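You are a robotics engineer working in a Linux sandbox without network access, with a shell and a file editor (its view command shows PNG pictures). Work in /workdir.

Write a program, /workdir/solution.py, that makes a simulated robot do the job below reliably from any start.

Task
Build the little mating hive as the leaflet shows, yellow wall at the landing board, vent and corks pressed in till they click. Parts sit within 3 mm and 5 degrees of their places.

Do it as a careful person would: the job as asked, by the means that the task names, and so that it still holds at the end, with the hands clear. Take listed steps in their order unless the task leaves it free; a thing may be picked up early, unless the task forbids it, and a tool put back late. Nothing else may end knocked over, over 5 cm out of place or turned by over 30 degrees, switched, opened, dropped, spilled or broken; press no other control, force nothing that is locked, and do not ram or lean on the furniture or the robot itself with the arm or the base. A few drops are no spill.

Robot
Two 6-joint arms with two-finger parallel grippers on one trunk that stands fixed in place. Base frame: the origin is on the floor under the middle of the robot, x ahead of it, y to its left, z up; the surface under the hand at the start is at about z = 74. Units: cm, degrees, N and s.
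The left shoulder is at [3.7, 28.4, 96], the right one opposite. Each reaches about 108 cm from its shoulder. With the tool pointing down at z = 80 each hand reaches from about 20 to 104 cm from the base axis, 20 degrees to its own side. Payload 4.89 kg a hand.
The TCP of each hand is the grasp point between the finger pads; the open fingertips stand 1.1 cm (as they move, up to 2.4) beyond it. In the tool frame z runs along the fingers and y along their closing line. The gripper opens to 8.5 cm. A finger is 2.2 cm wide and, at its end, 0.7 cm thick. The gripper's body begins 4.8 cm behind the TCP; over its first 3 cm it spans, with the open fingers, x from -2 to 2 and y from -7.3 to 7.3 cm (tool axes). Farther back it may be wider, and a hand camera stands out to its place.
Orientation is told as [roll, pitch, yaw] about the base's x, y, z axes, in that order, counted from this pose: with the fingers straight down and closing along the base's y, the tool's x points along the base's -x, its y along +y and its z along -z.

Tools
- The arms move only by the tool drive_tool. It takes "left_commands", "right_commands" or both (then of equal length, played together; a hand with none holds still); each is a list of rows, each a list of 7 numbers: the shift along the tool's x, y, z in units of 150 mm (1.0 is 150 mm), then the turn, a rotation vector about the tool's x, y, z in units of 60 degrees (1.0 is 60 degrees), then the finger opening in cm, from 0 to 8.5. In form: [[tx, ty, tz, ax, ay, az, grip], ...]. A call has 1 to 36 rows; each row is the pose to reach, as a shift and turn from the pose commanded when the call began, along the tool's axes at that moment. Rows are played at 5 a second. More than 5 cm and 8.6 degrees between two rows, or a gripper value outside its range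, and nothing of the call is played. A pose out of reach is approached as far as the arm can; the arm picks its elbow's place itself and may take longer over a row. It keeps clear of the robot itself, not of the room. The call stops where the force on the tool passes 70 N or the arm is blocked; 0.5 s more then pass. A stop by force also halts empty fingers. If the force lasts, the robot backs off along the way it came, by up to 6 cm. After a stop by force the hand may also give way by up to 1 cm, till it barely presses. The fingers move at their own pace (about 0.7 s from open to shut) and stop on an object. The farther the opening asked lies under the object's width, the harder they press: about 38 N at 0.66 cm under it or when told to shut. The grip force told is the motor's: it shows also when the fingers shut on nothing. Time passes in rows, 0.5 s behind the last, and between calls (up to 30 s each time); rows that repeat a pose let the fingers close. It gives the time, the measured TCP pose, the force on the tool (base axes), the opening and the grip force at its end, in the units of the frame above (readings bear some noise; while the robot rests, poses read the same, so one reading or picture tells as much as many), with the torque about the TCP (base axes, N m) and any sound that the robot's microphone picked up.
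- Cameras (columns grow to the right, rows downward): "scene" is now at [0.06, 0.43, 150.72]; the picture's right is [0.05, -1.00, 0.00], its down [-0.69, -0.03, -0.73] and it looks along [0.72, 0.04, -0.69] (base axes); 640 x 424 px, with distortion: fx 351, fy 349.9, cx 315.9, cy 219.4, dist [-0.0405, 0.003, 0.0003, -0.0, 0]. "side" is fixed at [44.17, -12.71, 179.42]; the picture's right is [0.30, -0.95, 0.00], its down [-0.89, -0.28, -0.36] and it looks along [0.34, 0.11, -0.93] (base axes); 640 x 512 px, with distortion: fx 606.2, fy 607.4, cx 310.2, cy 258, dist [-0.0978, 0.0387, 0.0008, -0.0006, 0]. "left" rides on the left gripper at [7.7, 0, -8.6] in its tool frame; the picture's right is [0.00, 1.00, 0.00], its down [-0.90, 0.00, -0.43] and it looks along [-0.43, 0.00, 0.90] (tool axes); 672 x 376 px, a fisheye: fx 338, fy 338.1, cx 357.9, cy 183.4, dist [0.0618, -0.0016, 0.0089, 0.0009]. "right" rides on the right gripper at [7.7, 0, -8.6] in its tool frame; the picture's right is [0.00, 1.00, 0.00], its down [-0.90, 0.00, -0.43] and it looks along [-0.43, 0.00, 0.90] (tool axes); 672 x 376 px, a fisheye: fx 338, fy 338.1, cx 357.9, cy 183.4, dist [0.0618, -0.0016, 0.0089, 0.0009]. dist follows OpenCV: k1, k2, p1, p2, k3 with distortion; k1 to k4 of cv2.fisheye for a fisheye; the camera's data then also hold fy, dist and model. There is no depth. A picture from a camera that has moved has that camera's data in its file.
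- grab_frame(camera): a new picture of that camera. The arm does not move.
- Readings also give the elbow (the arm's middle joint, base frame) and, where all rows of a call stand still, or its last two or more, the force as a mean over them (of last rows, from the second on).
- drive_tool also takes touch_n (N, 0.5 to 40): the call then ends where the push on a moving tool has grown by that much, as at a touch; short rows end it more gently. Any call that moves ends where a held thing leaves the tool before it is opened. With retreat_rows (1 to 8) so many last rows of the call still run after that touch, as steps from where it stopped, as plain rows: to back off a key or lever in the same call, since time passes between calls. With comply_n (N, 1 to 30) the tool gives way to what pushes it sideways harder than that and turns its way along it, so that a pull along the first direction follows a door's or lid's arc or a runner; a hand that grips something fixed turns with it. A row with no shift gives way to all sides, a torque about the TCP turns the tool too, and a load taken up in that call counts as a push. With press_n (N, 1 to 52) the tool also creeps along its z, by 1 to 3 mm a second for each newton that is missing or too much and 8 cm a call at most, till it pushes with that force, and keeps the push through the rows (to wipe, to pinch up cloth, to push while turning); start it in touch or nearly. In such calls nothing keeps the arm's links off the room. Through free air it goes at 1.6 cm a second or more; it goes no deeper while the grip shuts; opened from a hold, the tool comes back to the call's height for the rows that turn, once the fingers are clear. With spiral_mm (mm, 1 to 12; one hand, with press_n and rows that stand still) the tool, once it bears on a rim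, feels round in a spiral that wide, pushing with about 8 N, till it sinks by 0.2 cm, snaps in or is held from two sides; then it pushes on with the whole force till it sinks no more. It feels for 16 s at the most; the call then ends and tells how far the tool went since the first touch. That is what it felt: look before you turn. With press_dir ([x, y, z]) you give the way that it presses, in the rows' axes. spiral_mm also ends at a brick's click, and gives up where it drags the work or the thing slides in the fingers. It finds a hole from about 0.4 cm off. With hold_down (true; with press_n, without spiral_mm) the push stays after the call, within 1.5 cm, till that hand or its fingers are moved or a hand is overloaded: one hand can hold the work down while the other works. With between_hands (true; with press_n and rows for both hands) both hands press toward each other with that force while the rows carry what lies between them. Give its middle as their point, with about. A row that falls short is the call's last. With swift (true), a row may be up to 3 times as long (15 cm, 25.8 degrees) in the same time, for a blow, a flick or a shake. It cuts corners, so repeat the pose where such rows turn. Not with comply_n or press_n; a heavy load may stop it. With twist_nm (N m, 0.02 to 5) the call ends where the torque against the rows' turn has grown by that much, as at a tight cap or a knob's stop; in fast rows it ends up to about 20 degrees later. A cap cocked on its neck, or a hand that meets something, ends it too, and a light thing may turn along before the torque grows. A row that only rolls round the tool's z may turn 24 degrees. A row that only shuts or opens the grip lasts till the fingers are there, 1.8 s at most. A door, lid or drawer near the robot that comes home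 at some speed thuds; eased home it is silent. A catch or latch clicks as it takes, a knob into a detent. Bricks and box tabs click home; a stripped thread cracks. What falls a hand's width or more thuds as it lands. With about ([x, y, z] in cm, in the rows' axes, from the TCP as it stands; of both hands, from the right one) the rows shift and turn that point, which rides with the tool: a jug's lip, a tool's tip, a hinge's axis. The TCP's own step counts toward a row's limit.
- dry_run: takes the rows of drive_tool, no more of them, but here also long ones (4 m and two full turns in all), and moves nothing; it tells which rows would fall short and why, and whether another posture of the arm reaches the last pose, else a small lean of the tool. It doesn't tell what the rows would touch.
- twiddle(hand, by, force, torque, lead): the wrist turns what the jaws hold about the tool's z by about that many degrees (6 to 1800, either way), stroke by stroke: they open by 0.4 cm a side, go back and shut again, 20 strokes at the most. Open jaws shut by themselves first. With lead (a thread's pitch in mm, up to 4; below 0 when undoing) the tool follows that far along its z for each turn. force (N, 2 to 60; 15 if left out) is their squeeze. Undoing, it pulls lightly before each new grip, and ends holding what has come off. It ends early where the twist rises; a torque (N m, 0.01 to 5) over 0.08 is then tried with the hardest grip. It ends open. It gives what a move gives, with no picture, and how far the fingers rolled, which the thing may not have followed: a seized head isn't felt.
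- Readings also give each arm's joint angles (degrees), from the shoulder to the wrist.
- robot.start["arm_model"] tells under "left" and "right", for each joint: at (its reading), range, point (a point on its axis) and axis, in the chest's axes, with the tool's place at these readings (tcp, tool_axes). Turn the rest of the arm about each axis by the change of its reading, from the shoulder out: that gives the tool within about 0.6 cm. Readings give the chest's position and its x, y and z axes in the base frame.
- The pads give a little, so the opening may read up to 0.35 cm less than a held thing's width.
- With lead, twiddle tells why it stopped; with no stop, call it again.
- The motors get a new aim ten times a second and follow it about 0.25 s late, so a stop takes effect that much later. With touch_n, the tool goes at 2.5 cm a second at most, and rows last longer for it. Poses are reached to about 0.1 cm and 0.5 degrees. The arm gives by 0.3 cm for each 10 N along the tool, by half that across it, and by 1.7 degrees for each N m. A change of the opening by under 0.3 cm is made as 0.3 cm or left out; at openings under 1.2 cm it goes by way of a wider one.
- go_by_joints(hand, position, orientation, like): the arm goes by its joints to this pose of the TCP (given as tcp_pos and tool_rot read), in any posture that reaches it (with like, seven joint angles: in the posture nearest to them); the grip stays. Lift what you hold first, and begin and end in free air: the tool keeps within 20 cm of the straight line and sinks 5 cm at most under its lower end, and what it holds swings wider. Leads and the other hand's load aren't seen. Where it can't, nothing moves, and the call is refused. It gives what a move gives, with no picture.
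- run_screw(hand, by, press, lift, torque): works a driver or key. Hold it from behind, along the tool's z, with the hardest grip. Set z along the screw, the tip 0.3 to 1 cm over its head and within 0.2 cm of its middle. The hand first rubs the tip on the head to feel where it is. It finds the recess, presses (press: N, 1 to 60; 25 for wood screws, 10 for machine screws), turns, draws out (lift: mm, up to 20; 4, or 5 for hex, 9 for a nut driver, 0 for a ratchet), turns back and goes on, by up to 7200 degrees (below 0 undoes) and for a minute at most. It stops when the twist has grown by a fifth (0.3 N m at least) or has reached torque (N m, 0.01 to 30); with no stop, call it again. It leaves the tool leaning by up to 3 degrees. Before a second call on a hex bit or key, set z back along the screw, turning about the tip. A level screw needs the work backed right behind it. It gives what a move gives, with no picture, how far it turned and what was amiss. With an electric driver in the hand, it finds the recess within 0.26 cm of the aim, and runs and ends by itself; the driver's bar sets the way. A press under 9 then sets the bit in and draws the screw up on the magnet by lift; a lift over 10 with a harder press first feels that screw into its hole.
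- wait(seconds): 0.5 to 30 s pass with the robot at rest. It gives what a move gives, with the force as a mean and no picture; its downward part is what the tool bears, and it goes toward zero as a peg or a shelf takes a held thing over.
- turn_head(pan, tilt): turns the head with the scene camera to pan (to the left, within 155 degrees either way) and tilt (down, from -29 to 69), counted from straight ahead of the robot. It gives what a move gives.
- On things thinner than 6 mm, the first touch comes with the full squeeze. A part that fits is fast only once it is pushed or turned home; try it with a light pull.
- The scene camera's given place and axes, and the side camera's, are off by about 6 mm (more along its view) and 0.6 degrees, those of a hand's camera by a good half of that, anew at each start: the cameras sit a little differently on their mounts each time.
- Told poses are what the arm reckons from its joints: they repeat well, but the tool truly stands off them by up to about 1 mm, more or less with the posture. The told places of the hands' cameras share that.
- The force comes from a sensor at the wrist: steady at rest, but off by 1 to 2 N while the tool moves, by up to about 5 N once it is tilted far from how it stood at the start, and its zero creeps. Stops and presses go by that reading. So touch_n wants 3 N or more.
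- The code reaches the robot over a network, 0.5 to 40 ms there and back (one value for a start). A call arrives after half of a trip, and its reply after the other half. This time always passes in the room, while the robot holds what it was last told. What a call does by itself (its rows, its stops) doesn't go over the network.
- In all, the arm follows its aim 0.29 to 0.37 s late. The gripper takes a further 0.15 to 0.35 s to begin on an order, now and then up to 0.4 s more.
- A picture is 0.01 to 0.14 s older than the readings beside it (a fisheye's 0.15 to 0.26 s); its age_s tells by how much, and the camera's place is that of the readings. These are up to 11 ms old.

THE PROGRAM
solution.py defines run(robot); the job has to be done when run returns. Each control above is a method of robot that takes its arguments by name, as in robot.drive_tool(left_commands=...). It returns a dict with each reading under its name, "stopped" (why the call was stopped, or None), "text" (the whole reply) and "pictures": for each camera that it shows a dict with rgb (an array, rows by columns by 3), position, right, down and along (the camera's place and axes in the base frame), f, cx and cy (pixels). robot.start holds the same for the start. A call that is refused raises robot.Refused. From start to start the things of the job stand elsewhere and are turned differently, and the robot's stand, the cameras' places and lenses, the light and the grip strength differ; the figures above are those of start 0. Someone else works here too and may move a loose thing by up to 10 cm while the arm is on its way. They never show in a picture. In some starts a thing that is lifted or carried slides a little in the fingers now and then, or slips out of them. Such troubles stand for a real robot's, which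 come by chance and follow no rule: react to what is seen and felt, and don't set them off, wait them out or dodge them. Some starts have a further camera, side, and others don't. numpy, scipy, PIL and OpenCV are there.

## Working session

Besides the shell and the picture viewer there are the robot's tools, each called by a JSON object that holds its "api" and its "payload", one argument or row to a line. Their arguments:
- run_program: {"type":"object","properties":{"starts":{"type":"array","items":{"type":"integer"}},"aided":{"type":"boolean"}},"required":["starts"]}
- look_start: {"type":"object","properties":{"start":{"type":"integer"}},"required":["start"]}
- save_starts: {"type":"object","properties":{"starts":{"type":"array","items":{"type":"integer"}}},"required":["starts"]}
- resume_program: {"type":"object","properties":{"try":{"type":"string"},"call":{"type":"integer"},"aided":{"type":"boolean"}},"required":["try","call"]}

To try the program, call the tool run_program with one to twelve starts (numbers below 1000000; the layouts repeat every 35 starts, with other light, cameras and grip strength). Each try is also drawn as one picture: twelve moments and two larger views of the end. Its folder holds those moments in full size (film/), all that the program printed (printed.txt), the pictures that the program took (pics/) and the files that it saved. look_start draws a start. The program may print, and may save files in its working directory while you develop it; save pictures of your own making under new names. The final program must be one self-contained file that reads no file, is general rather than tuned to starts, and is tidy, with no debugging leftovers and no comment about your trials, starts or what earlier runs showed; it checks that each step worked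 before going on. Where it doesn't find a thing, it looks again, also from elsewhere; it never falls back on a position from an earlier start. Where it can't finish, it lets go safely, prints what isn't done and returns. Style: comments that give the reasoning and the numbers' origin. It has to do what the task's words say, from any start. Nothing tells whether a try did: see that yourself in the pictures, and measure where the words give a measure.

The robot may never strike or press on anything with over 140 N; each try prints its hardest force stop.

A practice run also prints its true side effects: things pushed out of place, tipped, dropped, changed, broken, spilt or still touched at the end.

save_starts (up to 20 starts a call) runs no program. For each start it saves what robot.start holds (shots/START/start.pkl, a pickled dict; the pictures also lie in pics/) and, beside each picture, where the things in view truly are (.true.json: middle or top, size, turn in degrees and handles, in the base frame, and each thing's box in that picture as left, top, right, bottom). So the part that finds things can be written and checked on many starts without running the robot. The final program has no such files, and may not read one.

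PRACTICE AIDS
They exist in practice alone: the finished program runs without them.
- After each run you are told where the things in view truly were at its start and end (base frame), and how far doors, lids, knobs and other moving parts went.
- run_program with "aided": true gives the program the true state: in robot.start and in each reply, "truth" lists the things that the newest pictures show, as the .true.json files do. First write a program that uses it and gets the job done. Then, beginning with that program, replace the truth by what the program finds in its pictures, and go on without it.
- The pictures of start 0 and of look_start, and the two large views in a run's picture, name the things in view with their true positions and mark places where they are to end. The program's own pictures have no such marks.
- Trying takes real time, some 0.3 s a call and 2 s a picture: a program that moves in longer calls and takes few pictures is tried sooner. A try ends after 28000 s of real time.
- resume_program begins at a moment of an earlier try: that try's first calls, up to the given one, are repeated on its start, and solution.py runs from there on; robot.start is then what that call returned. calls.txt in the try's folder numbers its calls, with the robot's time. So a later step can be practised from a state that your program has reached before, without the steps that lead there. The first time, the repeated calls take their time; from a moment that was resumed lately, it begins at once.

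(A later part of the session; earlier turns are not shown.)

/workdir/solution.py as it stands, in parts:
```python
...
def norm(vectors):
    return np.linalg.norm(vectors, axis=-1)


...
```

{"api": "run_program", "payload": {
  "starts": [1015,1016,1017,1018,1019,1020,1021,1022,1023,1024,1025,1026],
  "aided": false
}}

```text
start 1015: the program ran to its end; ended at 1330 s after 594 calls; force stops 0; side effects: none; picture: runs/031_start1015/film.png
truly, at the start (base frame, cm): hive floor middle [87.2, 4.1, 80.9], turned -96.0 degrees; yellow front wall middle [84.2, -15.3, 79.3], turned 180.0 degrees; white long wall middle [84.2, -11.1, 79.3], turned -180.0 degrees; end wall middle [77.8, -19.9, 79.3], turned -90.0 degrees; end wall middle [90.6, -19.9, 79.3], turned -90.0 degrees; comb frame middle [87.0, -26.8, 80.0], turned -90.0 degrees; comb frame middle [87.0, -30.4, 80.0], turned -90.0 degrees; comb frame middle [87.0, -34.0, 80.0], turned -90.0 degrees; comb frame middle [87.0, -37.6, 80.0], turned -90.0 degrees; queen excluder middle [75.8, -32.2, 79.4], turned 0.0 degrees; feeder tub middle [65.3, -38.0, 78.7], turned -82.0 degrees; entrance gate middle [65.2, -9.0, 77.2], turned -90.0 degrees; crown board middle [81.4, 25.9, 75.1], turned -3.0 degrees; hive roof middle [80.3, 43.2, 76.9], turned -2.0 degrees; vent insert middle [63.1, 17.8, 75.0], turned 139.0 degrees; cork stopper middle [62.1, 30.5, 75.0], turned -61.0 degrees
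truly, at the end (base frame, cm): hive floor middle [70.7, 7.8, 80.9], turned -180.0 degrees; yellow front wall middle [70.6, 12.4, 80.4], turned -180.0 degrees; white long wall middle [70.7, 0.7, 80.4], turned -180.0 degrees; end wall middle [60.2, 6.3, 80.4], turned 0.0 degrees; end wall middle [81.3, 6.4, 80.4], turned 0.0 degrees; comb frame middle [78.9, 6.4, 81.0], turned 0.0 degrees; comb frame middle [75.6, 6.4, 81.0], turned 0.0 degrees; comb frame middle [72.5, 6.3, 81.0], turned 0.0 degrees; comb frame middle [69.2, 6.4, 81.0], turned 0.0 degrees; queen excluder middle [66.8, 6.3, 80.4], turned 0.0 degrees; feeder tub middle [63.3, 6.4, 80.3], turned 0.0 degrees; entrance gate middle [74.0, 12.8, 78.4], turned -180.0 degrees; crown board middle [70.8, 6.3, 86.3], turned 0.0 degrees; hive roof middle [70.8, 6.4, 87.7], turned 0.0 degrees; vent insert middle [74.1, 6.4, 75.9], turned 139.0 degrees; cork stopper middle [75.8, 6.3, 86.3], turned -70.0 degrees
the part slipped out of the right hand

start 1016: the program ran to its end; ended at 1152 s after 536 calls; force stops 0; side effects: none; picture: runs/031_start1016/film.png
truly, at the start (base frame, cm): hive floor middle [84.4, 5.9, 80.9], turned -99.0 degrees; yellow front wall middle [84.2, -15.3, 79.3], turned 180.0 degrees; white long wall middle [84.2, -11.1, 79.3], turned -180.0 degrees; end wall middle [77.8, -19.9, 79.3], turned -90.0 degrees; end wall middle [90.6, -19.9, 79.3], turned -90.0 degrees; comb frame middle [87.0, -26.8, 80.0], turned -90.0 degrees; comb frame middle [87.0, -30.4, 80.0], turned -90.0 degrees; comb frame middle [87.0, -34.0, 80.0], turned -90.0 degrees; comb frame middle [87.0, -37.6, 80.0], turned -90.0 degrees; queen excluder middle [75.8, -32.2, 79.4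], turned 0.0 degrees; feeder tub middle [75.4, -49.7, 78.7], turned 91.0 degrees; entrance gate middle [65.2, -9.0, 77.2], turned -90.0 degrees; crown board middle [73.1, 28.6, 75.1], turned -1.0 degrees; hive roof middle [80.6, 44.9, 76.9], turned -3.0 degrees; vent insert middle [67.8, -31.1, 75.0], turned -122.0 degrees; cork stopper middle [65.1, 13.8, 75.0], turned 27.0 degrees
truly, at the end (base frame, cm): hive floor middle [70.6, 7.9, 80.9], turned 180.0 degrees; yellow front wall middle [70.7, 12.5, 80.4], turned 180.0 degrees; white long wall middle [70.6, 0.8, 80.4], turned 180.0 degrees; end wall middle [60.1, 6.5, 80.4], turned -1.0 degrees; end wall middle [81.1, 6.4, 80.4], turned 0.0 degrees; comb frame middle [78.9, 6.3, 81.0], turned 0.0 degrees; comb frame middle [75.7, 6.3, 81.0], turned 0.0 degrees; comb frame middle [72.5, 6.4, 81.0], turned 0.0 degrees; comb frame middle [69.3, 6.4, 81.0], turned 0.0 degrees; queen excluder middle [66.8, 6.5, 80.4], turned 0.0 degrees; feeder tub middle [63.0, 6.5, 80.3], turned 180.0 degrees; entrance gate middle [74.1, 12.8, 78.4], turned 0.0 degrees; crown board middle [70.7, 6.5, 86.3], turned 0.0 degrees; hive roof middle [70.7, 6.4, 87.7], turned -1.0 degrees; vent insert middle [74.0, 6.4, 75.9], turned -122.0 degrees; cork stopper middle [75.7, 6.5, 86.3], turned 30.0 degrees

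start 1017: the program ran to its end; ended at 1289 s after 564 calls; force stops 0; side effects: none; picture: runs/031_start1017/film.png
truly, at the start (base frame, cm): hive floor middle [80.6, 5.5, 80.9], turned -91.0 degrees; yellow front wall middle [84.2, -15.3, 79.3], turned 180.0 degrees; white long wall middle [86.6, -10.9, 79.3], turned 177.0 degrees; end wall middle [77.8, -19.9, 79.3], turned -90.0 degrees; end wall middle [90.6, -19.9, 79.3], turned -90.0 degrees; comb frame middle [87.0, -26.8, 80.0], turned -90.0 degrees; comb frame middle [87.0, -30.4, 80.0], turned -90.0 degrees; comb frame middle [87.0, -34.0, 80.0], turned -90.0 degrees; comb frame middle [87.0, -37.6, 80.0], turned -90.0 degrees; queen excluder middle [75.8, -32.2, 79.4], turned 0.0 degrees; feeder tub middle [64.7, 6.9, 78.7], turned -42.0 degrees; entrance gate middle [65.2, -9.0, 77.2], turned -90.0 degrees; crown board middle [86.7, 25.7, 75.1], turned 1.0 degrees; hive roof middle [84.1, 43.5, 76.9], turned 3.0 degrees; vent insert middle [93.7, -5.0, 75.0], turned 114.0 degrees; cork stopper middle [66.2, 20.4, 75.0], turned -124.0 degrees
truly, at the end (base frame, cm): hive floor middle [64.4, 11.0, 80.9], turned -90.0 degrees; yellow front wall middle [59.9, 10.9, 80.4], turned -90.0 degrees; white long wall middle [71.7, 10.9, 80.4], turned -90.0 degrees; end wall middle [66.1, 0.5, 80.4], turned -90.0 degrees; end wall middle [66.0, 21.5, 80.4], turned -90.0 degrees; comb frame middle [66.0, 19.1, 81.0], turned -90.0 degrees; comb frame middle [66.1, 15.9, 81.0], turned -90.0 degrees; comb frame middle [66.1, 12.7, 81.0], turned -90.0 degrees; comb frame middle [66.0, 9.5, 81.0], turned -89.0 degrees; queen excluder middle [66.0, 7.1, 80.4], turned -90.0 degrees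; feeder tub middle [66.0, 3.5, 80.3], turned -90.0 degrees; entrance gate middle [59.5, 14.3, 78.4], turned -90.0 degrees; crown board middle [66.0, 11.0, 86.3], turned 90.0 degrees; hive roof middle [65.9, 11.0, 87.7], turned -90.0 degrees; vent insert middle [65.9, 14.4, 75.9], turned -157.0 degrees; cork stopper middle [66.0, 16.0, 86.3], turned -123.0 degrees
the crown board is not where it should be

start 1018: the program ran to its end; ended at 1522 s after 651 calls; force stops 0; side effects: none; picture: runs/031_start1018/film.png
truly, at the start (base frame, cm): hive floor middle [86.3, 3.9, 80.9], turned -96.0 degrees; yellow front wall middle [84.2, -15.3, 79.3], turned -180.0 degrees; white long wall middle [84.2, -11.1, 79.3], turned -180.0 degrees; end wall middle [77.8, -19.9, 79.3], turned -90.0 degrees; end wall middle [90.6, -19.9, 79.3], turned -90.0 degrees; comb frame middle [87.0, -26.8, 80.0], turned -90.0 degrees; comb frame middle [87.0, -30.4, 80.0], turned -90.0 degrees; comb frame middle [87.0, -34.0, 80.0], turned -90.0 degrees; comb frame middle [87.0, -37.6, 80.0], turned -90.0 degrees; queen excluder middle [75.8, -32.2, 79.4], turned 0.0 degrees; feeder tub middle [85.5, -48.7, 78.7], turned 144.0 degrees; entrance gate middle [65.2, -9.0, 77.2], turned -90.0 degrees; crown board middle [85.8, 26.8, 75.1], turned -2.0 degrees; hive roof middle [83.2, 46.4, 76.9], turned -175.0 degrees; vent insert middle [65.5, 18.5, 75.0], turned -12.0 degrees; cork stopper middle [62.5, 34.8, 75.0], turned -60.0 degrees
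truly, at the end (base frame, cm): hive floor middle [63.8, 10.9, 80.9], turned -90.0 degrees; yellow front wall middle [59.2, 11.0, 80.4], turned -90.0 degrees; white long wall middle [71.0, 10.9, 80.4], turned -90.0 degrees; end wall middle [65.4, 0.4, 80.4], turned -90.0 degrees; end wall middle [65.4, 21.4, 80.4], turned -90.0 degrees; comb frame middle [65.3, 19.1, 81.0], turned -91.0 degrees; comb frame middle [65.3, 16.0, 81.0], turned -91.0 degrees; comb frame middle [65.3, 12.8, 81.0], turned -91.0 degrees; comb frame middle [65.3, 9.6, 81.0], turned -91.0 degrees; queen excluder middle [65.3, 7.1, 80.4], turned 89.0 degrees; feeder tub middle [65.3, 3.5, 80.3], turned 89.0 degrees; entrance gate middle [58.9, 14.4, 78.4], turned -90.0 degrees; crown board middle [65.4, 10.8, 86.3], turned -90.0 degrees; hive roof middle [65.2, 10.9, 87.7], turned 90.0 degrees; vent insert middle [65.3, 14.3, 75.9], turned -23.0 degrees; cork stopper middle [65.4, 15.8, 86.3], turned -64.0 degrees
the part slipped out of the right hand
the vent is not where it should be
the part slipped out of the right hand
the part slipped out of the left hand
the part slipped out of the left hand

start 1019: the program ran to its end; ended at 1193 s after 529 calls; force stops 0; side effects: none; picture: runs/031_start1019/film.png
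truly, at the start (base frame, cm): hive floor middle [82.3, 16.1, 80.9], turned -92.0 degrees; yellow front wall middle [84.2, -5.3, 79.3], turned 180.0 degrees; white long wall middle [84.2, -1.1, 79.3], turned -180.0 degrees; end wall middle [77.8, -9.9, 79.3], turned -90.0 degrees; end wall middle [90.6, -9.9, 79.3], turned -90.0 degrees; comb frame middle [87.0, -16.8, 80.0], turned -90.0 degrees; comb frame middle [87.0, -20.4, 80.0], turned -90.0 degrees; comb frame middle [87.0, -24.0, 80.0], turned -90.0 degrees; comb frame middle [87.0, -27.6, 80.0], turned -90.0 degrees; queen excluder middle [75.8, -22.2, 79.4], turned 0.0 degrees; feeder tub middle [66.1, 11.8, 78.7], turned 24.0 degrees; entrance gate middle [65.2, 1.0, 77.2], turned -90.0 degrees; crown board middle [83.5, 36.8, 75.1], turned 1.0 degrees; hive roof middle [84.5, 53.4, 76.9], turned -5.0 degrees; vent insert middle [70.2, -2.3, 75.0], turned 105.0 degrees; cork stopper middle [66.6, 36.0, 75.0], turned 2.0 degrees
truly, at the end (base frame, cm): hive floor middle [64.1, -25.0, 80.9], turned -91.0 degrees; yellow front wall middle [59.5, -24.9, 80.4], turned -91.0 degrees; white long wall middle [71.3, -25.1, 80.4], turned -91.0 degrees; end wall middle [65.5, -35.6, 80.4], turned -91.0 degrees; end wall middle [65.7, -14.5, 80.4], turned -91.0 degrees; comb frame middle [65.6, -16.8, 81.0], turned -91.0 degrees; comb frame middle [65.6, -20.0, 81.0], turned -91.0 degrees; comb frame middle [65.6, -23.2, 81.0], turned -91.0 degrees; comb frame middle [65.5, -26.4, 81.0], turned -91.0 degrees; queen excluder middle [65.6, -28.9, 80.4], turned 89.0 degrees; feeder tub middle [65.5, -32.5, 80.3], turned 89.0 degrees; entrance gate middle [59.2, -21.5, 78.4], turned -91.0 degrees; crown board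 middle [65.7, -25.0, 86.3], turned 89.0 degrees; hive roof middle [65.7, -24.9, 87.7], turned -91.0 degrees; vent insert middle [65.6, -21.6, 75.9], turned 105.0 degrees; cork stopper middle [65.7, -20.0, 86.3], turned 0.0 degrees
the floor is not where it should be

start 1020: the program ran to its end; ended at 1185 s after 557 calls; force stops 0; side effects: none; picture: runs/031_start1020/film.png
truly, at the start (base frame, cm): hive floor middle [83.9, 4.8, 80.9], turned -99.0 degrees; yellow front wall middle [84.2, -15.3, 79.3], turned -180.0 degrees; white long wall middle [84.2, -11.1, 79.3], turned -180.0 degrees; end wall middle [77.8, -19.9, 79.3], turned -90.0 degrees; end wall middle [90.6, -19.9, 79.3], turned -90.0 degrees; comb frame middle [87.0, -26.8, 80.0], turned -90.0 degrees; comb frame middle [87.0, -30.4, 80.0], turned -90.0 degrees; comb frame middle [87.0, -34.0, 80.0], turned -90.0 degrees; comb frame middle [87.0, -37.6, 80.0], turned -90.0 degrees; queen excluder middle [75.8, -32.2, 79.4], turned 0.0 degrees; feeder tub middle [87.8, -45.0, 78.7], turned -88.0 degrees; entrance gate middle [65.2, -9.0, 77.2], turned -90.0 degrees; crown board middle [84.2, 26.9, 75.1], turned 0.0 degrees; hive roof middle [80.5, 44.6, 76.9], turned -1.0 degrees; vent insert middle [63.3, 0.7, 75.0], turned -56.0 degrees; cork stopper middle [62.1, 19.3, 75.0], turned 63.0 degrees
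truly, at the end (base frame, cm): hive floor middle [69.7, 8.0, 80.9], turned -180.0 degrees; yellow front wall middle [69.7, 12.6, 80.4], turned -180.0 degrees; white long wall middle [69.8, 0.8, 80.4], turned -180.0 degrees; end wall middle [59.2, 6.4, 80.4], turned 0.0 degrees; end wall middle [80.1, 6.5, 80.4], turned 0.0 degrees; comb frame middle [78.0, 6.5, 81.0], turned 0.0 degrees; comb frame middle [74.8, 6.6, 81.0], turned 0.0 degrees; comb frame middle [71.6, 6.4, 81.0], turned 0.0 degrees; comb frame middle [68.4, 6.5, 81.0], turned 0.0 degrees; queen excluder middle [65.9, 6.5, 80.4], turned 0.0 degrees; feeder tub middle [62.2, 6.4, 80.3], turned 0.0 degrees; entrance gate middle [73.1, 13.0, 78.4], turned 0.0 degrees; crown board middle [69.7, 6.5, 86.3], turned 0.0 degrees; hive roof middle [69.8, 6.5, 87.7], turned 0.0 degrees; vent insert middle [73.1, 6.5, 75.9], turned -57.0 degrees; cork stopper middle [64.7, 6.4, 86.3], turned 101.0 degrees

start 1021: the program ran to its end; ended at 1194 s after 538 calls; force stops 0; side effects: none; picture: runs/031_start1021/film.png
truly, at the start (base frame, cm): hive floor middle [79.8, 19.1, 80.9], turned -92.0 degrees; yellow front wall middle [84.2, -0.3, 79.3], turned 180.0 degrees; white long wall middle [84.2, 3.9, 79.3], turned -180.0 degrees; end wall middle [77.8, -4.9, 79.3], turned -90.0 degrees; end wall middle [90.6, -4.9, 79.3], turned -90.0 degrees; comb frame middle [87.0, -11.8, 80.0], turned -90.0 degrees; comb frame middle [87.0, -15.4, 80.0], turned -90.0 degrees; comb frame middle [87.0, -19.0, 80.0], turned -90.0 degrees; comb frame middle [87.0, -22.6, 80.0], turned -90.0 degrees; queen excluder middle [75.8, -17.2, 79.4], turned 0.0 degrees; feeder tub middle [91.3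, -32.6, 78.7], turned 123.0 degrees; entrance gate middle [65.2, 6.0, 77.2], turned -90.0 degrees; crown board middle [83.0, 40.7, 75.1], turned -5.0 degrees; hive roof middle [80.9, 59.3, 76.9], turned 6.0 degrees; vent insert middle [64.0, -10.8, 75.0], turned -137.0 degrees; cork stopper middle [61.9, 39.4, 75.0], turned -126.0 degrees
truly, at the end (base frame, cm): hive floor middle [64.0, -20.5, 80.9], turned -90.0 degrees; yellow front wall middle [59.4, -20.6, 80.4], turned -90.0 degrees; white long wall middle [71.2, -20.5, 80.4], turned -90.0 degrees; end wall middle [65.5, -31.0, 80.4], turned -90.0 degrees; end wall middle [65.4, -10.0, 80.4], turned -90.0 degrees; comb frame middle [65.4, -12.3, 81.0], turned -89.0 degrees; comb frame middle [65.5, -15.5, 81.0], turned -89.0 degrees; comb frame middle [65.3, -18.7, 81.0], turned -89.0 degrees; comb frame middle [65.4, -21.9, 81.0], turned -90.0 degrees; queen excluder middle [65.5, -24.3, 80.4], turned -90.0 degrees; feeder tub middle [65.5, -27.9, 80.3], turned 90.0 degrees; entrance gate middle [59.0, -17.3, 78.4], turned -90.0 degrees; crown board middle [65.5, -20.5, 86.3], turned -90.0 degrees; hive roof middle [65.4, -20.4, 87.7], turned -90.0 degrees; vent insert middle [65.5, -17.1, 75.9], turned -106.0 degrees; cork stopper middle [65.5, -15.5, 86.3], turned -127.0 degrees

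start 1022: the program ran to its end; ended at 1321 s after 561 calls; force stops 0; side effects: none; picture: runs/031_start1022/film.png
truly, at the start (base frame, cm): hive floor middle [84.7, 16.3, 80.9], turned 177.0 degrees; yellow front wall middle [84.2, -5.3, 79.3], turned 180.0 degrees; white long wall middle [84.2, -1.1, 79.3], turned -180.0 degrees; end wall middle [77.8, -9.9, 79.3], turned -90.0 degrees; end wall middle [90.6, -9.9, 79.3], turned -90.0 degrees; comb frame middle [87.0, -16.8, 80.0], turned -90.0 degrees; comb frame middle [87.0, -20.4, 80.0], turned -90.0 degrees; comb frame middle [87.0, -24.0, 80.0], turned -90.0 degrees; comb frame middle [87.0, -27.6, 80.0], turned -90.0 degrees; queen excluder middle [75.8, -22.2, 79.4], turned 0.0 degrees; feeder tub middle [64.3, -25.0, 78.7], turned -75.0 degrees; entrance gate middle [65.2, 1.0, 77.2], turned -90.0 degrees; crown board middle [83.7, 39.4, 75.1], turned 1.0 degrees; hive roof middle [80.7, 55.6, 76.9], turned -1.0 degrees; vent insert middle [67.9, 13.2, 75.0], turned 177.0 degrees; cork stopper middle [66.3, 19.5, 75.0], turned 58.0 degrees
truly, at the end (base frame, cm): hive floor middle [64.0, -28.0, 80.9], turned -90.0 degrees; yellow front wall middle [59.4, -27.9, 80.4], turned -90.0 degrees; white long wall middle [71.2, -28.0, 80.4], turned -90.0 degrees; end wall middle [65.6, -38.5, 80.4], turned -90.0 degrees; end wall middle [65.6, -17.5, 80.4], turned -90.0 degrees; comb frame middle [65.5, -29.4, 81.0], turned -90.0 degrees; comb frame middle [65.4, -19.8, 81.0], turned -90.0 degrees; comb frame middle [65.5, -22.9, 81.0], turned -90.0 degrees; comb frame middle [65.5, -26.1, 81.0], turned -90.0 degrees; queen excluder middle [65.5, -31.8, 80.4], turned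 90.0 degrees; feeder tub middle [65.4, -35.4, 80.3], turned 90.0 degrees; entrance gate middle [59.0, -24.6, 78.4], turned -90.0 degrees; crown board middle [65.6, -27.9, 86.3], turned 90.0 degrees; hive roof middle [65.5, -27.9, 87.7], turned -90.0 degrees; vent insert middle [65.5, -24.6, 75.9], turned 176.0 degrees; cork stopper middle [65.6, -22.9, 86.3], turned 60.0 degrees
the cork is not where it should be

start 1023: the program ran to its end; ended at 1466 s after 607 calls; force stops 0; side effects: none; picture: runs/031_start1023/film.png
truly, at the start (base frame, cm): hive floor middle [82.2, 7.1, 80.9], turned 176.0 degrees; yellow front wall middle [84.2, -15.3, 79.3], turned 180.0 degrees; white long wall middle [84.2, -11.1, 79.3], turned -180.0 degrees; end wall middle [77.8, -19.9, 79.3], turned -90.0 degrees; end wall middle [90.6, -19.9, 79.3], turned -90.0 degrees; comb frame middle [87.0, -26.8, 80.0], turned -90.0 degrees; comb frame middle [87.0, -30.4, 80.0], turned -90.0 degrees; comb frame middle [87.0, -34.0, 80.0], turned -90.0 degrees; comb frame middle [87.0, -37.6, 80.0], turned -90.0 degrees; queen excluder middle [75.8, -32.2, 79.4], turned 0.0 degrees; feeder tub middle [69.5, -46.0, 78.7], turned -102.0 degrees; entrance gate middle [65.2, -9.0, 77.2], turned -90.0 degrees; crown board middle [84.4, 25.2, 75.1], turned 2.0 degrees; hive roof middle [80.8, 43.0, 76.9], turned 3.0 degrees; vent insert middle [103.1, -7.6, 75.0], turned -156.0 degrees; cork stopper middle [62.6, 5.5, 75.0], turned -4.0 degrees
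truly, at the end (base frame, cm): hive floor middle [70.4, 8.1, 80.9], turned -180.0 degrees; yellow front wall middle [70.4, 12.8, 80.4], turned 180.0 degrees; white long wall middle [70.4, 1.0, 80.4], turned -180.0 degrees; end wall middle [60.0, 6.7, 80.4], turned 0.0 degrees; end wall middle [81.0, 6.7, 80.4], turned 0.0 degrees; comb frame middle [78.6, 6.7, 81.0], turned 0.0 degrees; comb frame middle [75.3, 6.6, 81.0], turned 0.0 degrees; comb frame middle [69.0, 6.7, 81.0], turned 179.0 degrees; comb frame middle [72.1, 6.6, 81.0], turned 0.0 degrees; queen excluder middle [66.6, 6.6, 80.4], turned 0.0 degrees; feeder tub middle [62.9, 6.7, 80.3], turned 0.0 degrees; entrance gate middle [73.8, 13.1, 78.4], turned 0.0 degrees; crown board middle [70.4, 6.6, 86.3], turned 0.0 degrees; hive roof middle [70.4, 6.5, 87.7], turned 0.0 degrees; vent insert middle [73.8, 6.6, 75.9], turned 174.0 degrees; cork stopper middle [75.4, 6.6, 86.3], turned -6.0 degrees
the cork is not where it should be
the part slipped out of the right hand
the frame is not where it should be

start 1024: the program ran to its end; ended at 1206 s after 548 calls; force stops 0; side effects: none; picture: runs/031_start1024/film.png
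truly, at the start (base frame, cm): hive floor middle [89.4, 14.4, 80.9], turned -89.0 degrees; yellow front wall middle [89.2, -5.3, 79.3], turned 180.0 degrees; white long wall middle [89.2, -1.1, 79.3], turned -180.0 degrees; end wall middle [82.8, -9.9, 79.3], turned -90.0 degrees; end wall middle [95.6, -9.9, 79.3], turned -90.0 degrees; comb frame middle [92.0, -16.8, 80.0], turned -90.0 degrees; comb frame middle [92.0, -20.4, 80.0], turned -90.0 degrees; comb frame middle [92.0, -24.0, 80.0], turned -90.0 degrees; comb frame middle [92.0, -27.6, 80.0], turned -90.0 degrees; queen excluder middle [80.8, -22.2, 79.4], turned 0.0 degrees; feeder tub middle [69.0, -15.7, 78.7], turned -167.0 degrees; entrance gate middle [70.2, 1.0, 77.2], turned -90.0 degrees; crown board middle [88.2, 34.9, 75.1], turned 0.0 degrees; hive roof middle [83.7, 53.6, 76.9], turned -5.0 degrees; vent insert middle [69.3, 23.2, 75.0], turned 149.0 degrees; cork stopper middle [72.1, 16.4, 75.0], turned -23.0 degrees
truly, at the end (base frame, cm): hive floor middle [67.9, -19.0, 80.9], turned -90.0 degrees; yellow front wall middle [63.3, -19.0, 80.4], turned -90.0 degrees; white long wall middle [75.1, -18.9, 80.4], turned -90.0 degrees; end wall middle [69.4, -29.5, 80.4], turned -90.0 degrees; end wall middle [69.4, -8.5, 80.4], turned -90.0 degrees; comb frame middle [69.4, -10.7, 81.0], turned -90.0 degrees; comb frame middle [69.3, -14.0, 81.0], turned -90.0 degrees; comb frame middle [69.4, -17.1, 81.0], turned -90.0 degrees; comb frame middle [69.4, -20.3, 81.0], turned -90.0 degrees; queen excluder middle [69.4, -22.7, 80.4], turned -90.0 degrees; feeder tub middle [69.4, -26.5, 80.3], turned -90.0 degrees; entrance gate middle [62.9, -15.6, 78.4], turned -90.0 degrees; crown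 board middle [69.4, -18.9, 86.3], turned 90.0 degrees; hive roof middle [69.4, -18.8, 87.7], turned -90.0 degrees; vent insert middle [69.4, -15.6, 75.9], turned 150.0 degrees; cork stopper middle [69.4, -13.9, 86.3], turned -24.0 degrees

start 1025: the program ran to its end; ended at 1541 s after 636 calls; force stops 0; side effects: none; picture: runs/031_start1025/film.png
truly, at the start (base frame, cm): hive floor middle [94.3, 5.8, 80.9], turned -89.0 degrees; yellow front wall middle [89.2, -15.3, 79.3], turned -180.0 degrees; white long wall middle [89.2, -11.1, 79.3], turned -180.0 degrees; end wall middle [82.8, -19.9, 79.3], turned -90.0 degrees; end wall middle [95.6, -19.9, 79.3], turned -90.0 degrees; comb frame middle [92.0, -26.8, 80.0], turned -90.0 degrees; comb frame middle [92.0, -30.4, 80.0], turned -90.0 degrees; comb frame middle [92.0, -34.0, 80.0], turned -90.0 degrees; comb frame middle [92.0, -37.6, 80.0], turned -90.0 degrees; queen excluder middle [80.8, -32.2, 79.4], turned 0.0 degrees; feeder tub middle [80.0, 0.6, 78.7], turned 6.0 degrees; entrance gate middle [70.2, -9.0, 77.2], turned -90.0 degrees; crown board middle [85.4, 26.6, 75.1], turned 1.0 degrees; hive roof middle [87.7, 43.7, 76.9], turned 4.0 degrees; vent insert middle [68.8, 33.5, 75.0], turned 68.0 degrees; cork stopper middle [68.8, 7.7, 75.0], turned -116.0 degrees
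truly, at the end (base frame, cm): hive floor middle [68.5, -32.4, 80.9], turned -90.0 degrees; yellow front wall middle [63.9, -32.4, 80.4], turned -90.0 degrees; white long wall middle [75.7, -32.4, 80.4], turned -90.0 degrees; end wall middle [70.0, -42.9, 80.4], turned -90.0 degrees; end wall middle [69.9, -21.9, 80.4], turned -90.0 degrees; comb frame middle [69.8, -24.1, 81.0], turned -90.0 degrees; comb frame middle [70.0, -27.4, 81.0], turned -90.0 degrees; comb frame middle [69.9, -30.6, 81.0], turned -90.0 degrees; comb frame middle [69.9, -33.8, 81.0], turned -90.0 degrees; queen excluder middle [69.9, -36.2, 80.4], turned -90.0 degrees; feeder tub middle [70.1, -39.8, 80.3], turned 90.0 degrees; entrance gate middle [63.5, -29.0, 78.4], turned -90.0 degrees; crown board middle [70.1, -32.4, 86.3], turned 90.0 degrees; hive roof middle [70.1, -32.3, 87.7], turned -90.0 degrees; vent insert middle [70.0, -29.0, 75.9], turned 67.0 degrees; cork stopper middle [70.1, -37.4, 86.3], turned -117.0 degrees
the part slipped out of the left hand
the part slipped out of the right hand

start 1026: the program ran to its end; ended at 1153 s after 537 calls; force stops 0; side effects: none; picture: runs/031_start1026/film.png
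truly, at the start (base frame, cm): hive floor middle [87.2, 4.8, 80.9], turned -86.0 degrees; yellow front wall middle [84.2, -15.3, 79.3], turned 180.0 degrees; white long wall middle [84.2, -11.1, 79.3], turned -180.0 degrees; end wall middle [77.8, -19.9, 79.3], turned -90.0 degrees; end wall middle [90.6, -19.9, 79.3], turned -90.0 degrees; comb frame middle [87.0, -26.8, 80.0], turned -90.0 degrees; comb frame middle [87.0, -30.4, 80.0], turned -90.0 degrees; comb frame middle [87.0, -34.0, 80.0], turned -90.0 degrees; comb frame middle [87.0, -37.6, 80.0], turned -90.0 degrees; queen excluder middle [75.8, -32.2, 79.4], turned 0.0 degrees; feeder tub middle [65.1, -21.4, 78.7], turned -6.0 degrees; entrance gate middle [65.2, -9.0, 77.2], turned -90.0 degrees; crown board middle [85.6, 27.0, 75.1], turned -1.0 degrees; hive roof middle [83.3, 44.4, 76.9], turned 1.0 degrees; vent insert middle [66.0, 39.4, 75.0], turned -144.0 degrees; cork stopper middle [65.5, 22.1, 75.0], turned 101.0 degrees
truly, at the end (base frame, cm): hive floor middle [70.8, 8.0, 80.9], turned 180.0 degrees; yellow front wall middle [70.8, 12.6, 80.4], turned 180.0 degrees; white long wall middle [70.8, 0.8, 80.4], turned 180.0 degrees; end wall middle [60.2, 6.6, 80.4], turned 0.0 degrees; end wall middle [81.3, 6.5, 80.4], turned 0.0 degrees; comb frame middle [79.0, 6.4, 81.0], turned 0.0 degrees; comb frame middle [75.8, 6.5, 81.0], turned 0.0 degrees; comb frame middle [72.6, 6.5, 81.0], turned 0.0 degrees; comb frame middle [69.4, 6.4, 81.0], turned 0.0 degrees; queen excluder middle [66.9, 6.6, 80.4], turned 0.0 degrees; feeder tub middle [63.2, 6.5, 80.3], turned 0.0 degrees; entrance gate middle [74.2, 13.0, 78.4], turned 0.0 degrees; crown board middle [70.8, 6.6, 86.3],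 turned 0.0 degrees; hive roof middle [70.8, 6.6, 87.7], turned 0.0 degrees; vent insert middle [74.2, 6.5, 75.9], turned -144.0 degrees; cork stopper middle [65.8, 6.6, 86.3], turned 105.0 degrees
```

```bash
cd /workdir && md5sum solution.py && cat > tmp/chk031.py <<'E'
import numpy as np
# start yaw | floor yellow white end end frame x4 excluder feeder gate crown roof vent cork
D='''1015 180 70.7 7.8 70.6 12.4 70.7 .7 60.2 6.3 81.3 6.4 78.9 6.4 75.6 6.4 72.5 6.3 69.2 6.4 66.8 6.3 63.3 6.4 74 12.8 70.8 6.3 70.8 6.4 74.1 6.4 75.8 6.3
1016 180 70.6 7.9 70.7 12.5 70.6 .8 60.1 6.5 81.1 6.4 78.9 6.3 75.7 6.3 72.5 6.4 69.3 6.4 66.8 6.5 63 6.5 74.1 12.8 70.7 6.5 70.7 6.4 74 6.4 75.7 6.5
1017 -90 64.4 11 59.9 10.9 71.7 10.9 66.1 .5 66 21.5 66 19.1 66.1 15.9 66.1 12.7 66 9.5 66 7.1 66 3.5 59.5 14.3 66 11 65.9 11 65.9 14.4 66 16
1018 -90 63.8 10.9 59.2 11 71 10.9 65.4 .4 65.4 21.4 65.3 19.1 65.3 16 65.3 12.8 65.3 9.6 65.3 7.1 65.3 3.5 58.9 14.4 65.4 10.8 65.2 10.9 65.3 14.3 65.4 15.8
1019 -91 64.1 -25 59.5 -24.9 71.3 -25.1 65.5 -35.6 65.7 -14.5 65.6 -16.8 65.6 -20 65.6 -23.2 65.5 -26.4 65.6 -28.9 65.5 -32.5 59.2 -21.5 65.7 -25 65.7 -24.9 65.6 -21.6 65.7 -20
1020 180 69.7 8 69.7 12.6 69.8 .8 59.2 6.4 80.1 6.5 78 6.5 74.8 6.6 71.6 6.4 68.4 6.5 65.9 6.5 62.2 6.4 73.1 13 69.7 6.5 69.8 6.5 73.1 6.5 64.7 6.4
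1021 -90 64 -20.5 59.4 -20.6 71.2 -20.5 65.5 -31 65.4 -10 65.4 -12.3 65.5 -15.5 65.3 -18.7 65.4 -21.9 65.5 -24.3 65.5 -27.9 59 -17.3 65.5 -20.5 65.4 -20.4 65.5 -17.1 65.5 -15.5
1022 -90 64 -28 59.4 -27.9 71.2 -28 65.6 -38.5 65.6 -17.5 65.5 -29.4 65.4 -19.8 65.5 -22.9 65.5 -26.1 65.5 -31.8 65.4 -35.4 59 -24.6 65.6 -27.9 65.5 -27.9 65.5 -24.6 65.6 -22.9
1023 180 70.4 8.1 70.4 12.8 70.4 1 60 6.7 81 6.7 78.6 6.7 75.3 6.6 69 6.7 72.1 6.6 66.6 6.6 62.9 6.7 73.8 13.1 70.4 6.6 70.4 6.5 73.8 6.6 75.4 6.6
1024 -90 67.9 -19 63.3 -19 75.1 -18.9 69.4 -29.5 69.4 -8.5 69.4 -10.7 69.3 -14 69.4 -17.1 69.4 -20.3 69.4 -22.7 69.4 -26.5 62.9 -15.6 69.4 -18.9 69.4 -18.8 69.4 -15.6 69.4 -13.9
1025 -90 68.5 -32.4 63.9 -32.4 75.7 -32.4 70 -42.9 69.9 -21.9 69.8 -24.1 70 -27.4 69.9 -30.6 69.9 -33.8 69.9 -36.2 70.1 -39.8 63.5 -29 70.1 -32.4 70.1 -32.3 70 -29 70.1 -37.4
1026 180 70.8 8 70.8 12.6 70.8 .8 60.2 6.6 81.3 6.5 79 6.4 75.8 6.5 72.6 6.5 69.4 6.4 66.9 6.6 63.2 6.5 74.2 13 70.8 6.6 70.8 6.6 74.2 6.5 65.8 6.6'''
S=[('yellow',[(0,-6.1)]),('white',[(0,5.7)]),*[('end',[(10.5,0),(-10.5,0)])]*2,*[('frame',[(x,0) for x in(-8.2,-5,-1.8,1.4)])]*4,('excl',[(3.8,0)]),('feeder',[(7.4,0)]),('gate',[(-3.4,-6.45)]),('crown',[(0,0)]),('roof',[(0,0)]),('vent',[(-3.4,0)]),('cork',[(5,0),(-5,0)])]
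for l in D.split('\n'):
    v=np.array(l.split(),float); a=np.radians(v[1]); P=v[2:].reshape(-1,2); L=(P[1:]-P[0])@np.array([[np.cos(a),-np.sin(a)],[np.sin(a),np.cos(a)]])+[0,-1.5]
    e=[(round(float(np.linalg.norm(p-np.array(s),axis=1).min()),2),n) for p,(n,s) in zip(L,S)]; print(int(v[0]),sorted(e)[::-1][:2])
E
./py tmp/chk031.py; cat > tmp/corks.py <<'E'
import cv2,glob,numpy as np
T=[]
for s in range(1015,1027):
    fs=sorted(glob.glob('/workdir/runs/031_start%d/pics/*.png'%s),key=lambda f:int(f.split('/')[-1].split('_')[0]))
    im=cv2.resize(cv2.imread(fs[-3]),(400,224),interpolation=cv2.INTER_AREA); cv2.putText(im,str(s),(4,18),0,.6,(0,255,255),2); T.append(im)
cv2.imwrite('/workdir/tmp/corks031.png',np.vstack([np.hstack(T[i:i+3]) for i in range(0,12,3)]))
E
./py tmp/corks.py
```

```text
43dab78b1af15b35e13b453423858aff  solution.py
1015 [(0.14, 'roof'), (0.14, 'frame')]
1016 [(0.22, 'feeder'), (0.14, 'frame')]
1017 [(0.22, 'frame'), (0.22, 'frame')]
1018 [(0.14, 'crown'), (0.14, 'cork')]
1019 [(0.16, 'roof'), (0.15, 'frame')]
1020 [(0.14, 'frame'), (0.14, 'frame')]
1021 [(0.21, 'gate'), (0.2, 'frame')]
1022 [(0.14, 'crown'), (0.14, 'cork')]
1023 [(0.14, 'feeder'), (0.14, 'end')]
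1024 [(0.2, 'roof'), (0.1, 'white')]
1025 [(0.22, 'frame'), (0.14, 'roof')]
1026 [(0.2, 'feeder'), (0.14, 'excl')]
```

View /workdir/tmp/corks031.png

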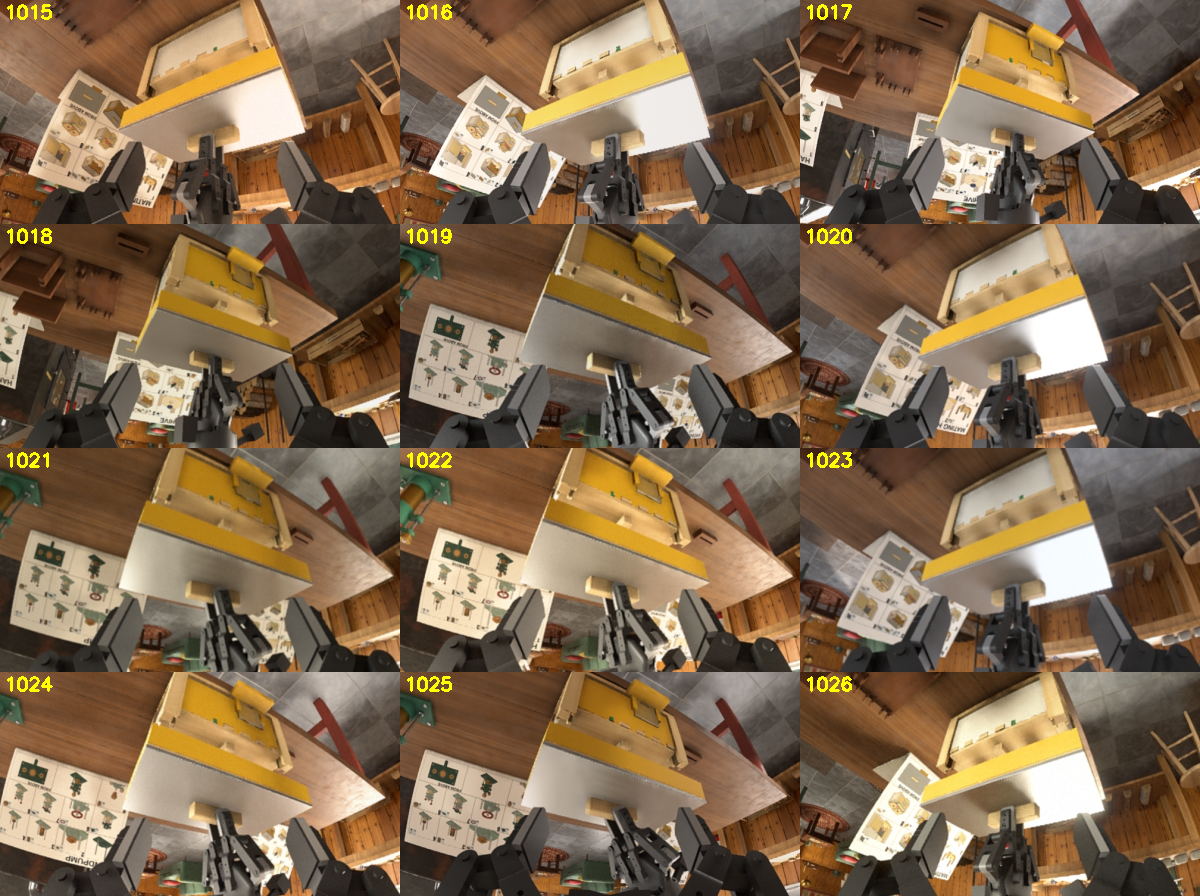

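```bash
cd /workdir && md5sum solution.py tmp/final_031.py && cat tmp/corks.py && ls && wc solution.py
```

```text
43dab78b1af15b35e13b453423858aff  solution.py
43dab78b1af15b35e13b453423858aff  tmp/final_031.py
import cv2,glob,numpy as np
T=[]
for s in range(1015,1027):
    fs=sorted(glob.glob('/workdir/runs/031_start%d/pics/*.png'%s),key=lambda f:int(f.split('/')[-1].split('_')[0]))
    im=cv2.resize(cv2.imread(fs[-3]),(400,224),interpolation=cv2.INTER_AREA); cv2.putText(im,str(s),(4,18),0,.6,(0,255,255),2); T.append(im)
cv2.imwrite('/workdir/tmp/corks031.png',np.vstack([np.hstack(T[i:i+3]) for i in range(0,12,3)]))
dev
pics
py
runs
shots
solution.py
src
start0
tmp
  2359  16316 128573 solution.py
```

```bash
cd /workdir && ls runs/031_start1015/pics | sort -n | tail -16 && cat runs/031_start1015/printed.txt | tail -30 && tail -40 runs/031_start1015/calls.txt
```

```text
605_right.json
605_right.png
612_left.json
612_left.png
613_right.json
613_right.png
616_left.json
616_left.png
624_left.json
624_left.png
625_right.json
625_right.png
643_left.json
643_left.png
644_right.json
644_right.png
the part slipped out of the right hand
555 1248.8 s drive_tool
556 1251.9 s drive_tool
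557 1254.9 s drive_tool
558 1257.0 s drive_tool
559 1259.0 s drive_tool
560 1260.8 s drive_tool
561 1260.8 s grab_frame
562 1260.9 s grab_frame
563 1266.9 s drive_tool
564 1271.1 s drive_tool
565 1271.2 s grab_frame
566 1272.6 s drive_tool
567 1273.8 s drive_tool
568 1276.8 s drive_tool
569 1278.1 s drive_tool
570 1279.9 s drive_tool
571 1285.2 s drive_tool
572 1290.0 s drive_tool
573 1290.1 s grab_frame
574 1290.1 s grab_frame
575 1292.1 s drive_tool
576 1293.9 s drive_tool
577 1295.3 s drive_tool
578 1297.2 s drive_tool
579 1299.0 s drive_tool
580 1300.8 s drive_tool
581 1302.6 s drive_tool
582 1304.5 s drive_tool
583 1306.3 s drive_tool
584 1308.1 s drive_tool
585 1309.9 s drive_tool
586 1311.7 s drive_tool
587 1313.6 s drive_tool
588 1315.4 s drive_tool
589 1317.0 s drive_tool
590 1319.0 s drive_tool
591 1319.1 s grab_frame
592 1319.1 s grab_frame
593 1325.5 s drive_tool
594 1330.3 s drive_tool
```

```bash
cd /workdir && sed -n 1,140p solution.py
```

```text
"""Builds the mating hive of the leaflet with two arms and their hand cameras.

Units are cm, degrees and N.  A pose is a 4 x 4 matrix.
"""
import copy
import functools
import itertools
import re

import cv2
import numpy as np
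from scipy.linalg import block_diag
from scipy.spatial import KDTree
from scipy.spatial.transform import Rotation

TABLE = 74.0                                # height of the table top, as the task gives it


# ---------------------------------------------------------------- geometry

def frame(x=0., y=0., z=0., yaw=0., pitch=0., roll=0.):
    pose = np.eye(4)
    if yaw or pitch or roll:
        pose[:3, :3] = Rotation.from_euler('xyz', [roll, pitch, yaw], degrees=True).as_matrix()
    pose[:3, 3] = x, y, z
    return pose


def screw(motion):
    """The pose that a shift and a rotation vector (six numbers) stand for."""
    pose = np.eye(4)
    pose[:3, :3] = Rotation.from_rotvec(np.array(motion[3:], float), degrees=True).as_matrix()
    pose[:3, 3] = motion[:3]
    return pose


def screws(motions):
    poses = np.tile(np.eye(4), (len(motions), 1, 1))
    poses[:, :3, :3], poses[:, :3, 3] = Rotation.from_rotvec(motions[:, 3:], degrees=True).as_matrix(), motions[:, :3]
    return poses


def between(first, second):
    """The shift and rotation vector that lead from one pose to another, in the first one's axes."""
    step = inverse(first) @ second
    return np.r_[step[:3, 3], Rotation.from_matrix(step[:3, :3]).as_rotvec(degrees=True)]


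def inverse(pose):
    return np.linalg.inv(pose)


def carry(pose, points):
    return np.asarray(points, float) @ pose[:3, :3].T + pose[:3, 3]


def shifted(pose, shift):
    pose = pose.copy()
    pose[..., :3, 3] += shift
    return pose


def raised(pose, height):
    return shifted(pose, [0, 0, height])


def heading(pose):
    return np.degrees(np.arctan2(pose[..., 1, 0], pose[..., 0, 0]))


def lean_of(pose):
    return np.degrees(np.arctan2(norm(pose[:2, 2]), pose[2, 2]))


def turn_between(first, second):
    """By how much one pose is turned from another about the vertical."""
    swing = second @ inverse(first)
    return np.degrees(np.arctan2(swing[1, 0] - swing[0, 1], swing[0, 0] + swing[1, 1]))


def slid(pose, goal):
    """A pose that is slid and turned on its support, to come as near to a goal as it can."""
    pose = frame(yaw=turn_between(pose, goal)) @ pose
    pose[:2, 3] = goal[:2, 3]
    return pose


def wrap(angle):
    return (angle + 180) % 360 - 180


def norm(vectors):
    return np.linalg.norm(vectors, axis=-1)


def unit(vectors):
    return vectors / np.maximum(norm(vectors), 1e-9)[..., None]


def dot(first, second):
    return np.sum(first * second, axis=-1)


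def box(x0, x1, y0, y1, z0, z1):
    return [[min(x0, x1), min(y0, y1), z0], [max(x0, x1), max(y0, y1), z1]]


def mirrored(x0, x1, y0, y1, z0, z1, xs=(1, -1), ys=(1, -1)):
    return [box(a * x0, a * x1, b * y0, b * y1, z0, z1) for a in xs for b in ys]


def slab(half_x, half_y, z0, z1):
    return box(-half_x, half_x, -half_y, half_y, z0, z1)


def solids(pose, boxes):
    """Boxes of one body as rows of 15 numbers: middle, half sizes and axes, in the pose's parent frame."""
    boxes = np.asarray(boxes, float).reshape(-1, 2, 3)
    return np.hstack([carry(pose, boxes.mean(1)), (boxes[:, 1] - boxes[:, 0]) / 2,
                      np.tile(pose[:3, :3].T.ravel(), (len(boxes), 1))])


def moved(pose, rows):
    """Solids that are given in a pose's frame, in its parent frame."""
    return np.hstack([carry(pose, rows[:, :3]), rows[:, 3:6], (rows[:, 6:].reshape(-1, 3) @ pose[:3, :3].T).reshape(-1, 9)])


def joined(groups):
    return np.vstack([np.zeros((0, 15)), *groups])


def clearance(first, second, enough=3.0):
    """The least room between two sets of solids (separating axes; below 0 where they overlap)."""
    def spans(rows):
        return np.einsum('ni,nij->nj', rows[:, 3:6], abs(rows[:, 6:].reshape(-1, 3, 3)))

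    apart = abs(first[:, None, :3] - second[None, :, :3]) - spans(first)[:, None] - spans(second)[None]
    i, j = np.nonzero(apart.max(2) < enough)
    if not len(i):
        return enough
```

```bash
cd /workdir && cat > tmp/corks2.py <<'E'
import cv2,glob,numpy as np,sys
s=int(sys.argv[1])
fs=sorted(glob.glob('/workdir/runs/031_start%d/pics/*.png'%s),key=lambda f:int(f.split('/')[-1].split('_')[0]))
T=[]
for f in fs[-16:]:
    im=cv2.resize(cv2.imread(f),(336,188),interpolation=cv2.INTER_AREA); cv2.putText(im,f.split('/')[-1],(4,18),0,.5,(0,255,255),1); T.append(im)
cv2.imwrite('/workdir/tmp/corks031b.png',np.vstack([np.hstack(T[i:i+4]) for i in range(0,16,4)]))
E
./py tmp/corks2.py 1016
```

```text
(no output)
```

View /workdir/tmp/corks031b.png

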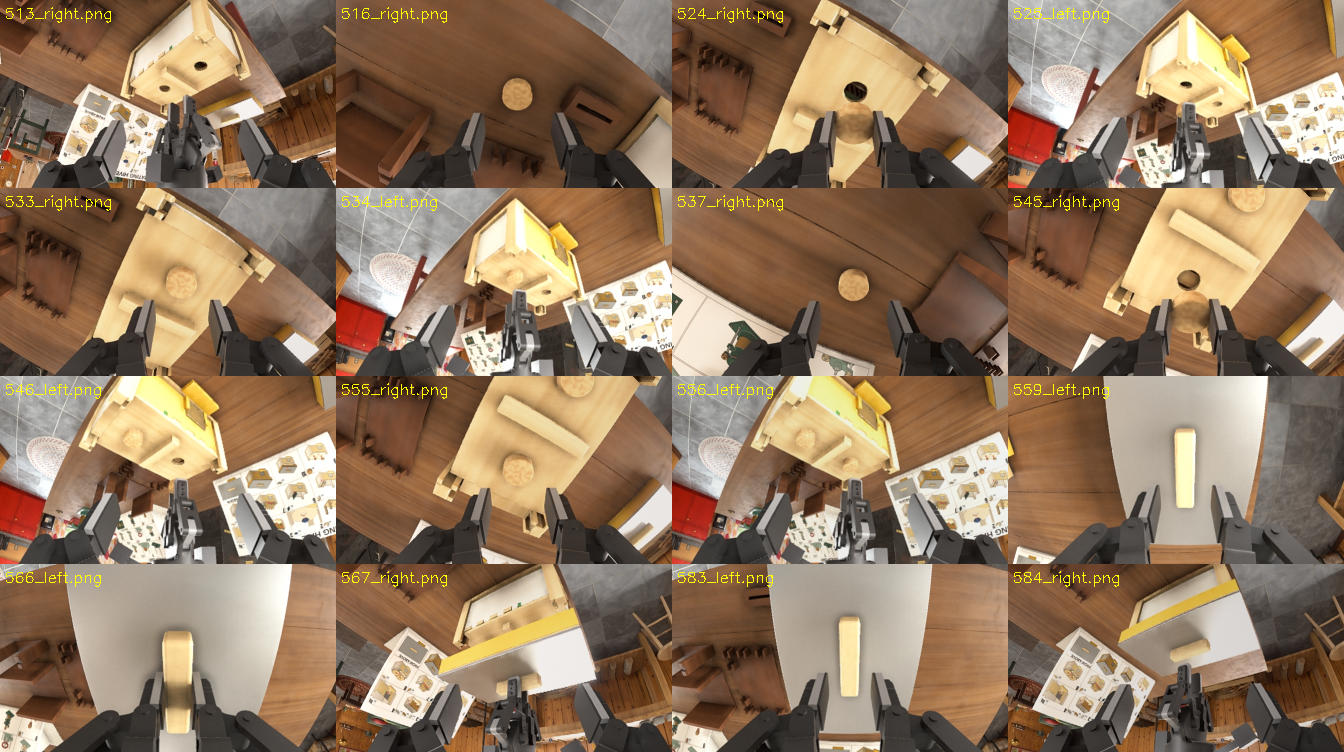

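```bash
cd /workdir && cat > tmp/corks3.py <<'E'
import cv2,glob,numpy as np,sys
run=sys.argv[1]
T=[]
for d in sorted(glob.glob('/workdir/runs/%s_start*'%run)):
    if not glob.glob(d+'/pics/*.png'): continue
    fs=sorted(glob.glob(d+'/pics/*.png'),key=lambda f:int(f.split('/')[-1].split('_')[0]))
    for k in (-7,-6):
        im=cv2.resize(cv2.imread(fs[k]),(336,188),interpolation=cv2.INTER_AREA); cv2.putText(im,d.split('start')[-1],(4,18),0,.5,(0,255,255),2); T.append(im)
while len(T)%4: T.append(T[0]*0)
cv2.imwrite('/workdir/tmp/corks%s_c.png'%run,np.vstack([np.hstack(T[i:i+4]) for i in range(0,len(T),4)]))
E
./py tmp/corks3.py 031
```

```text
(no output)
```

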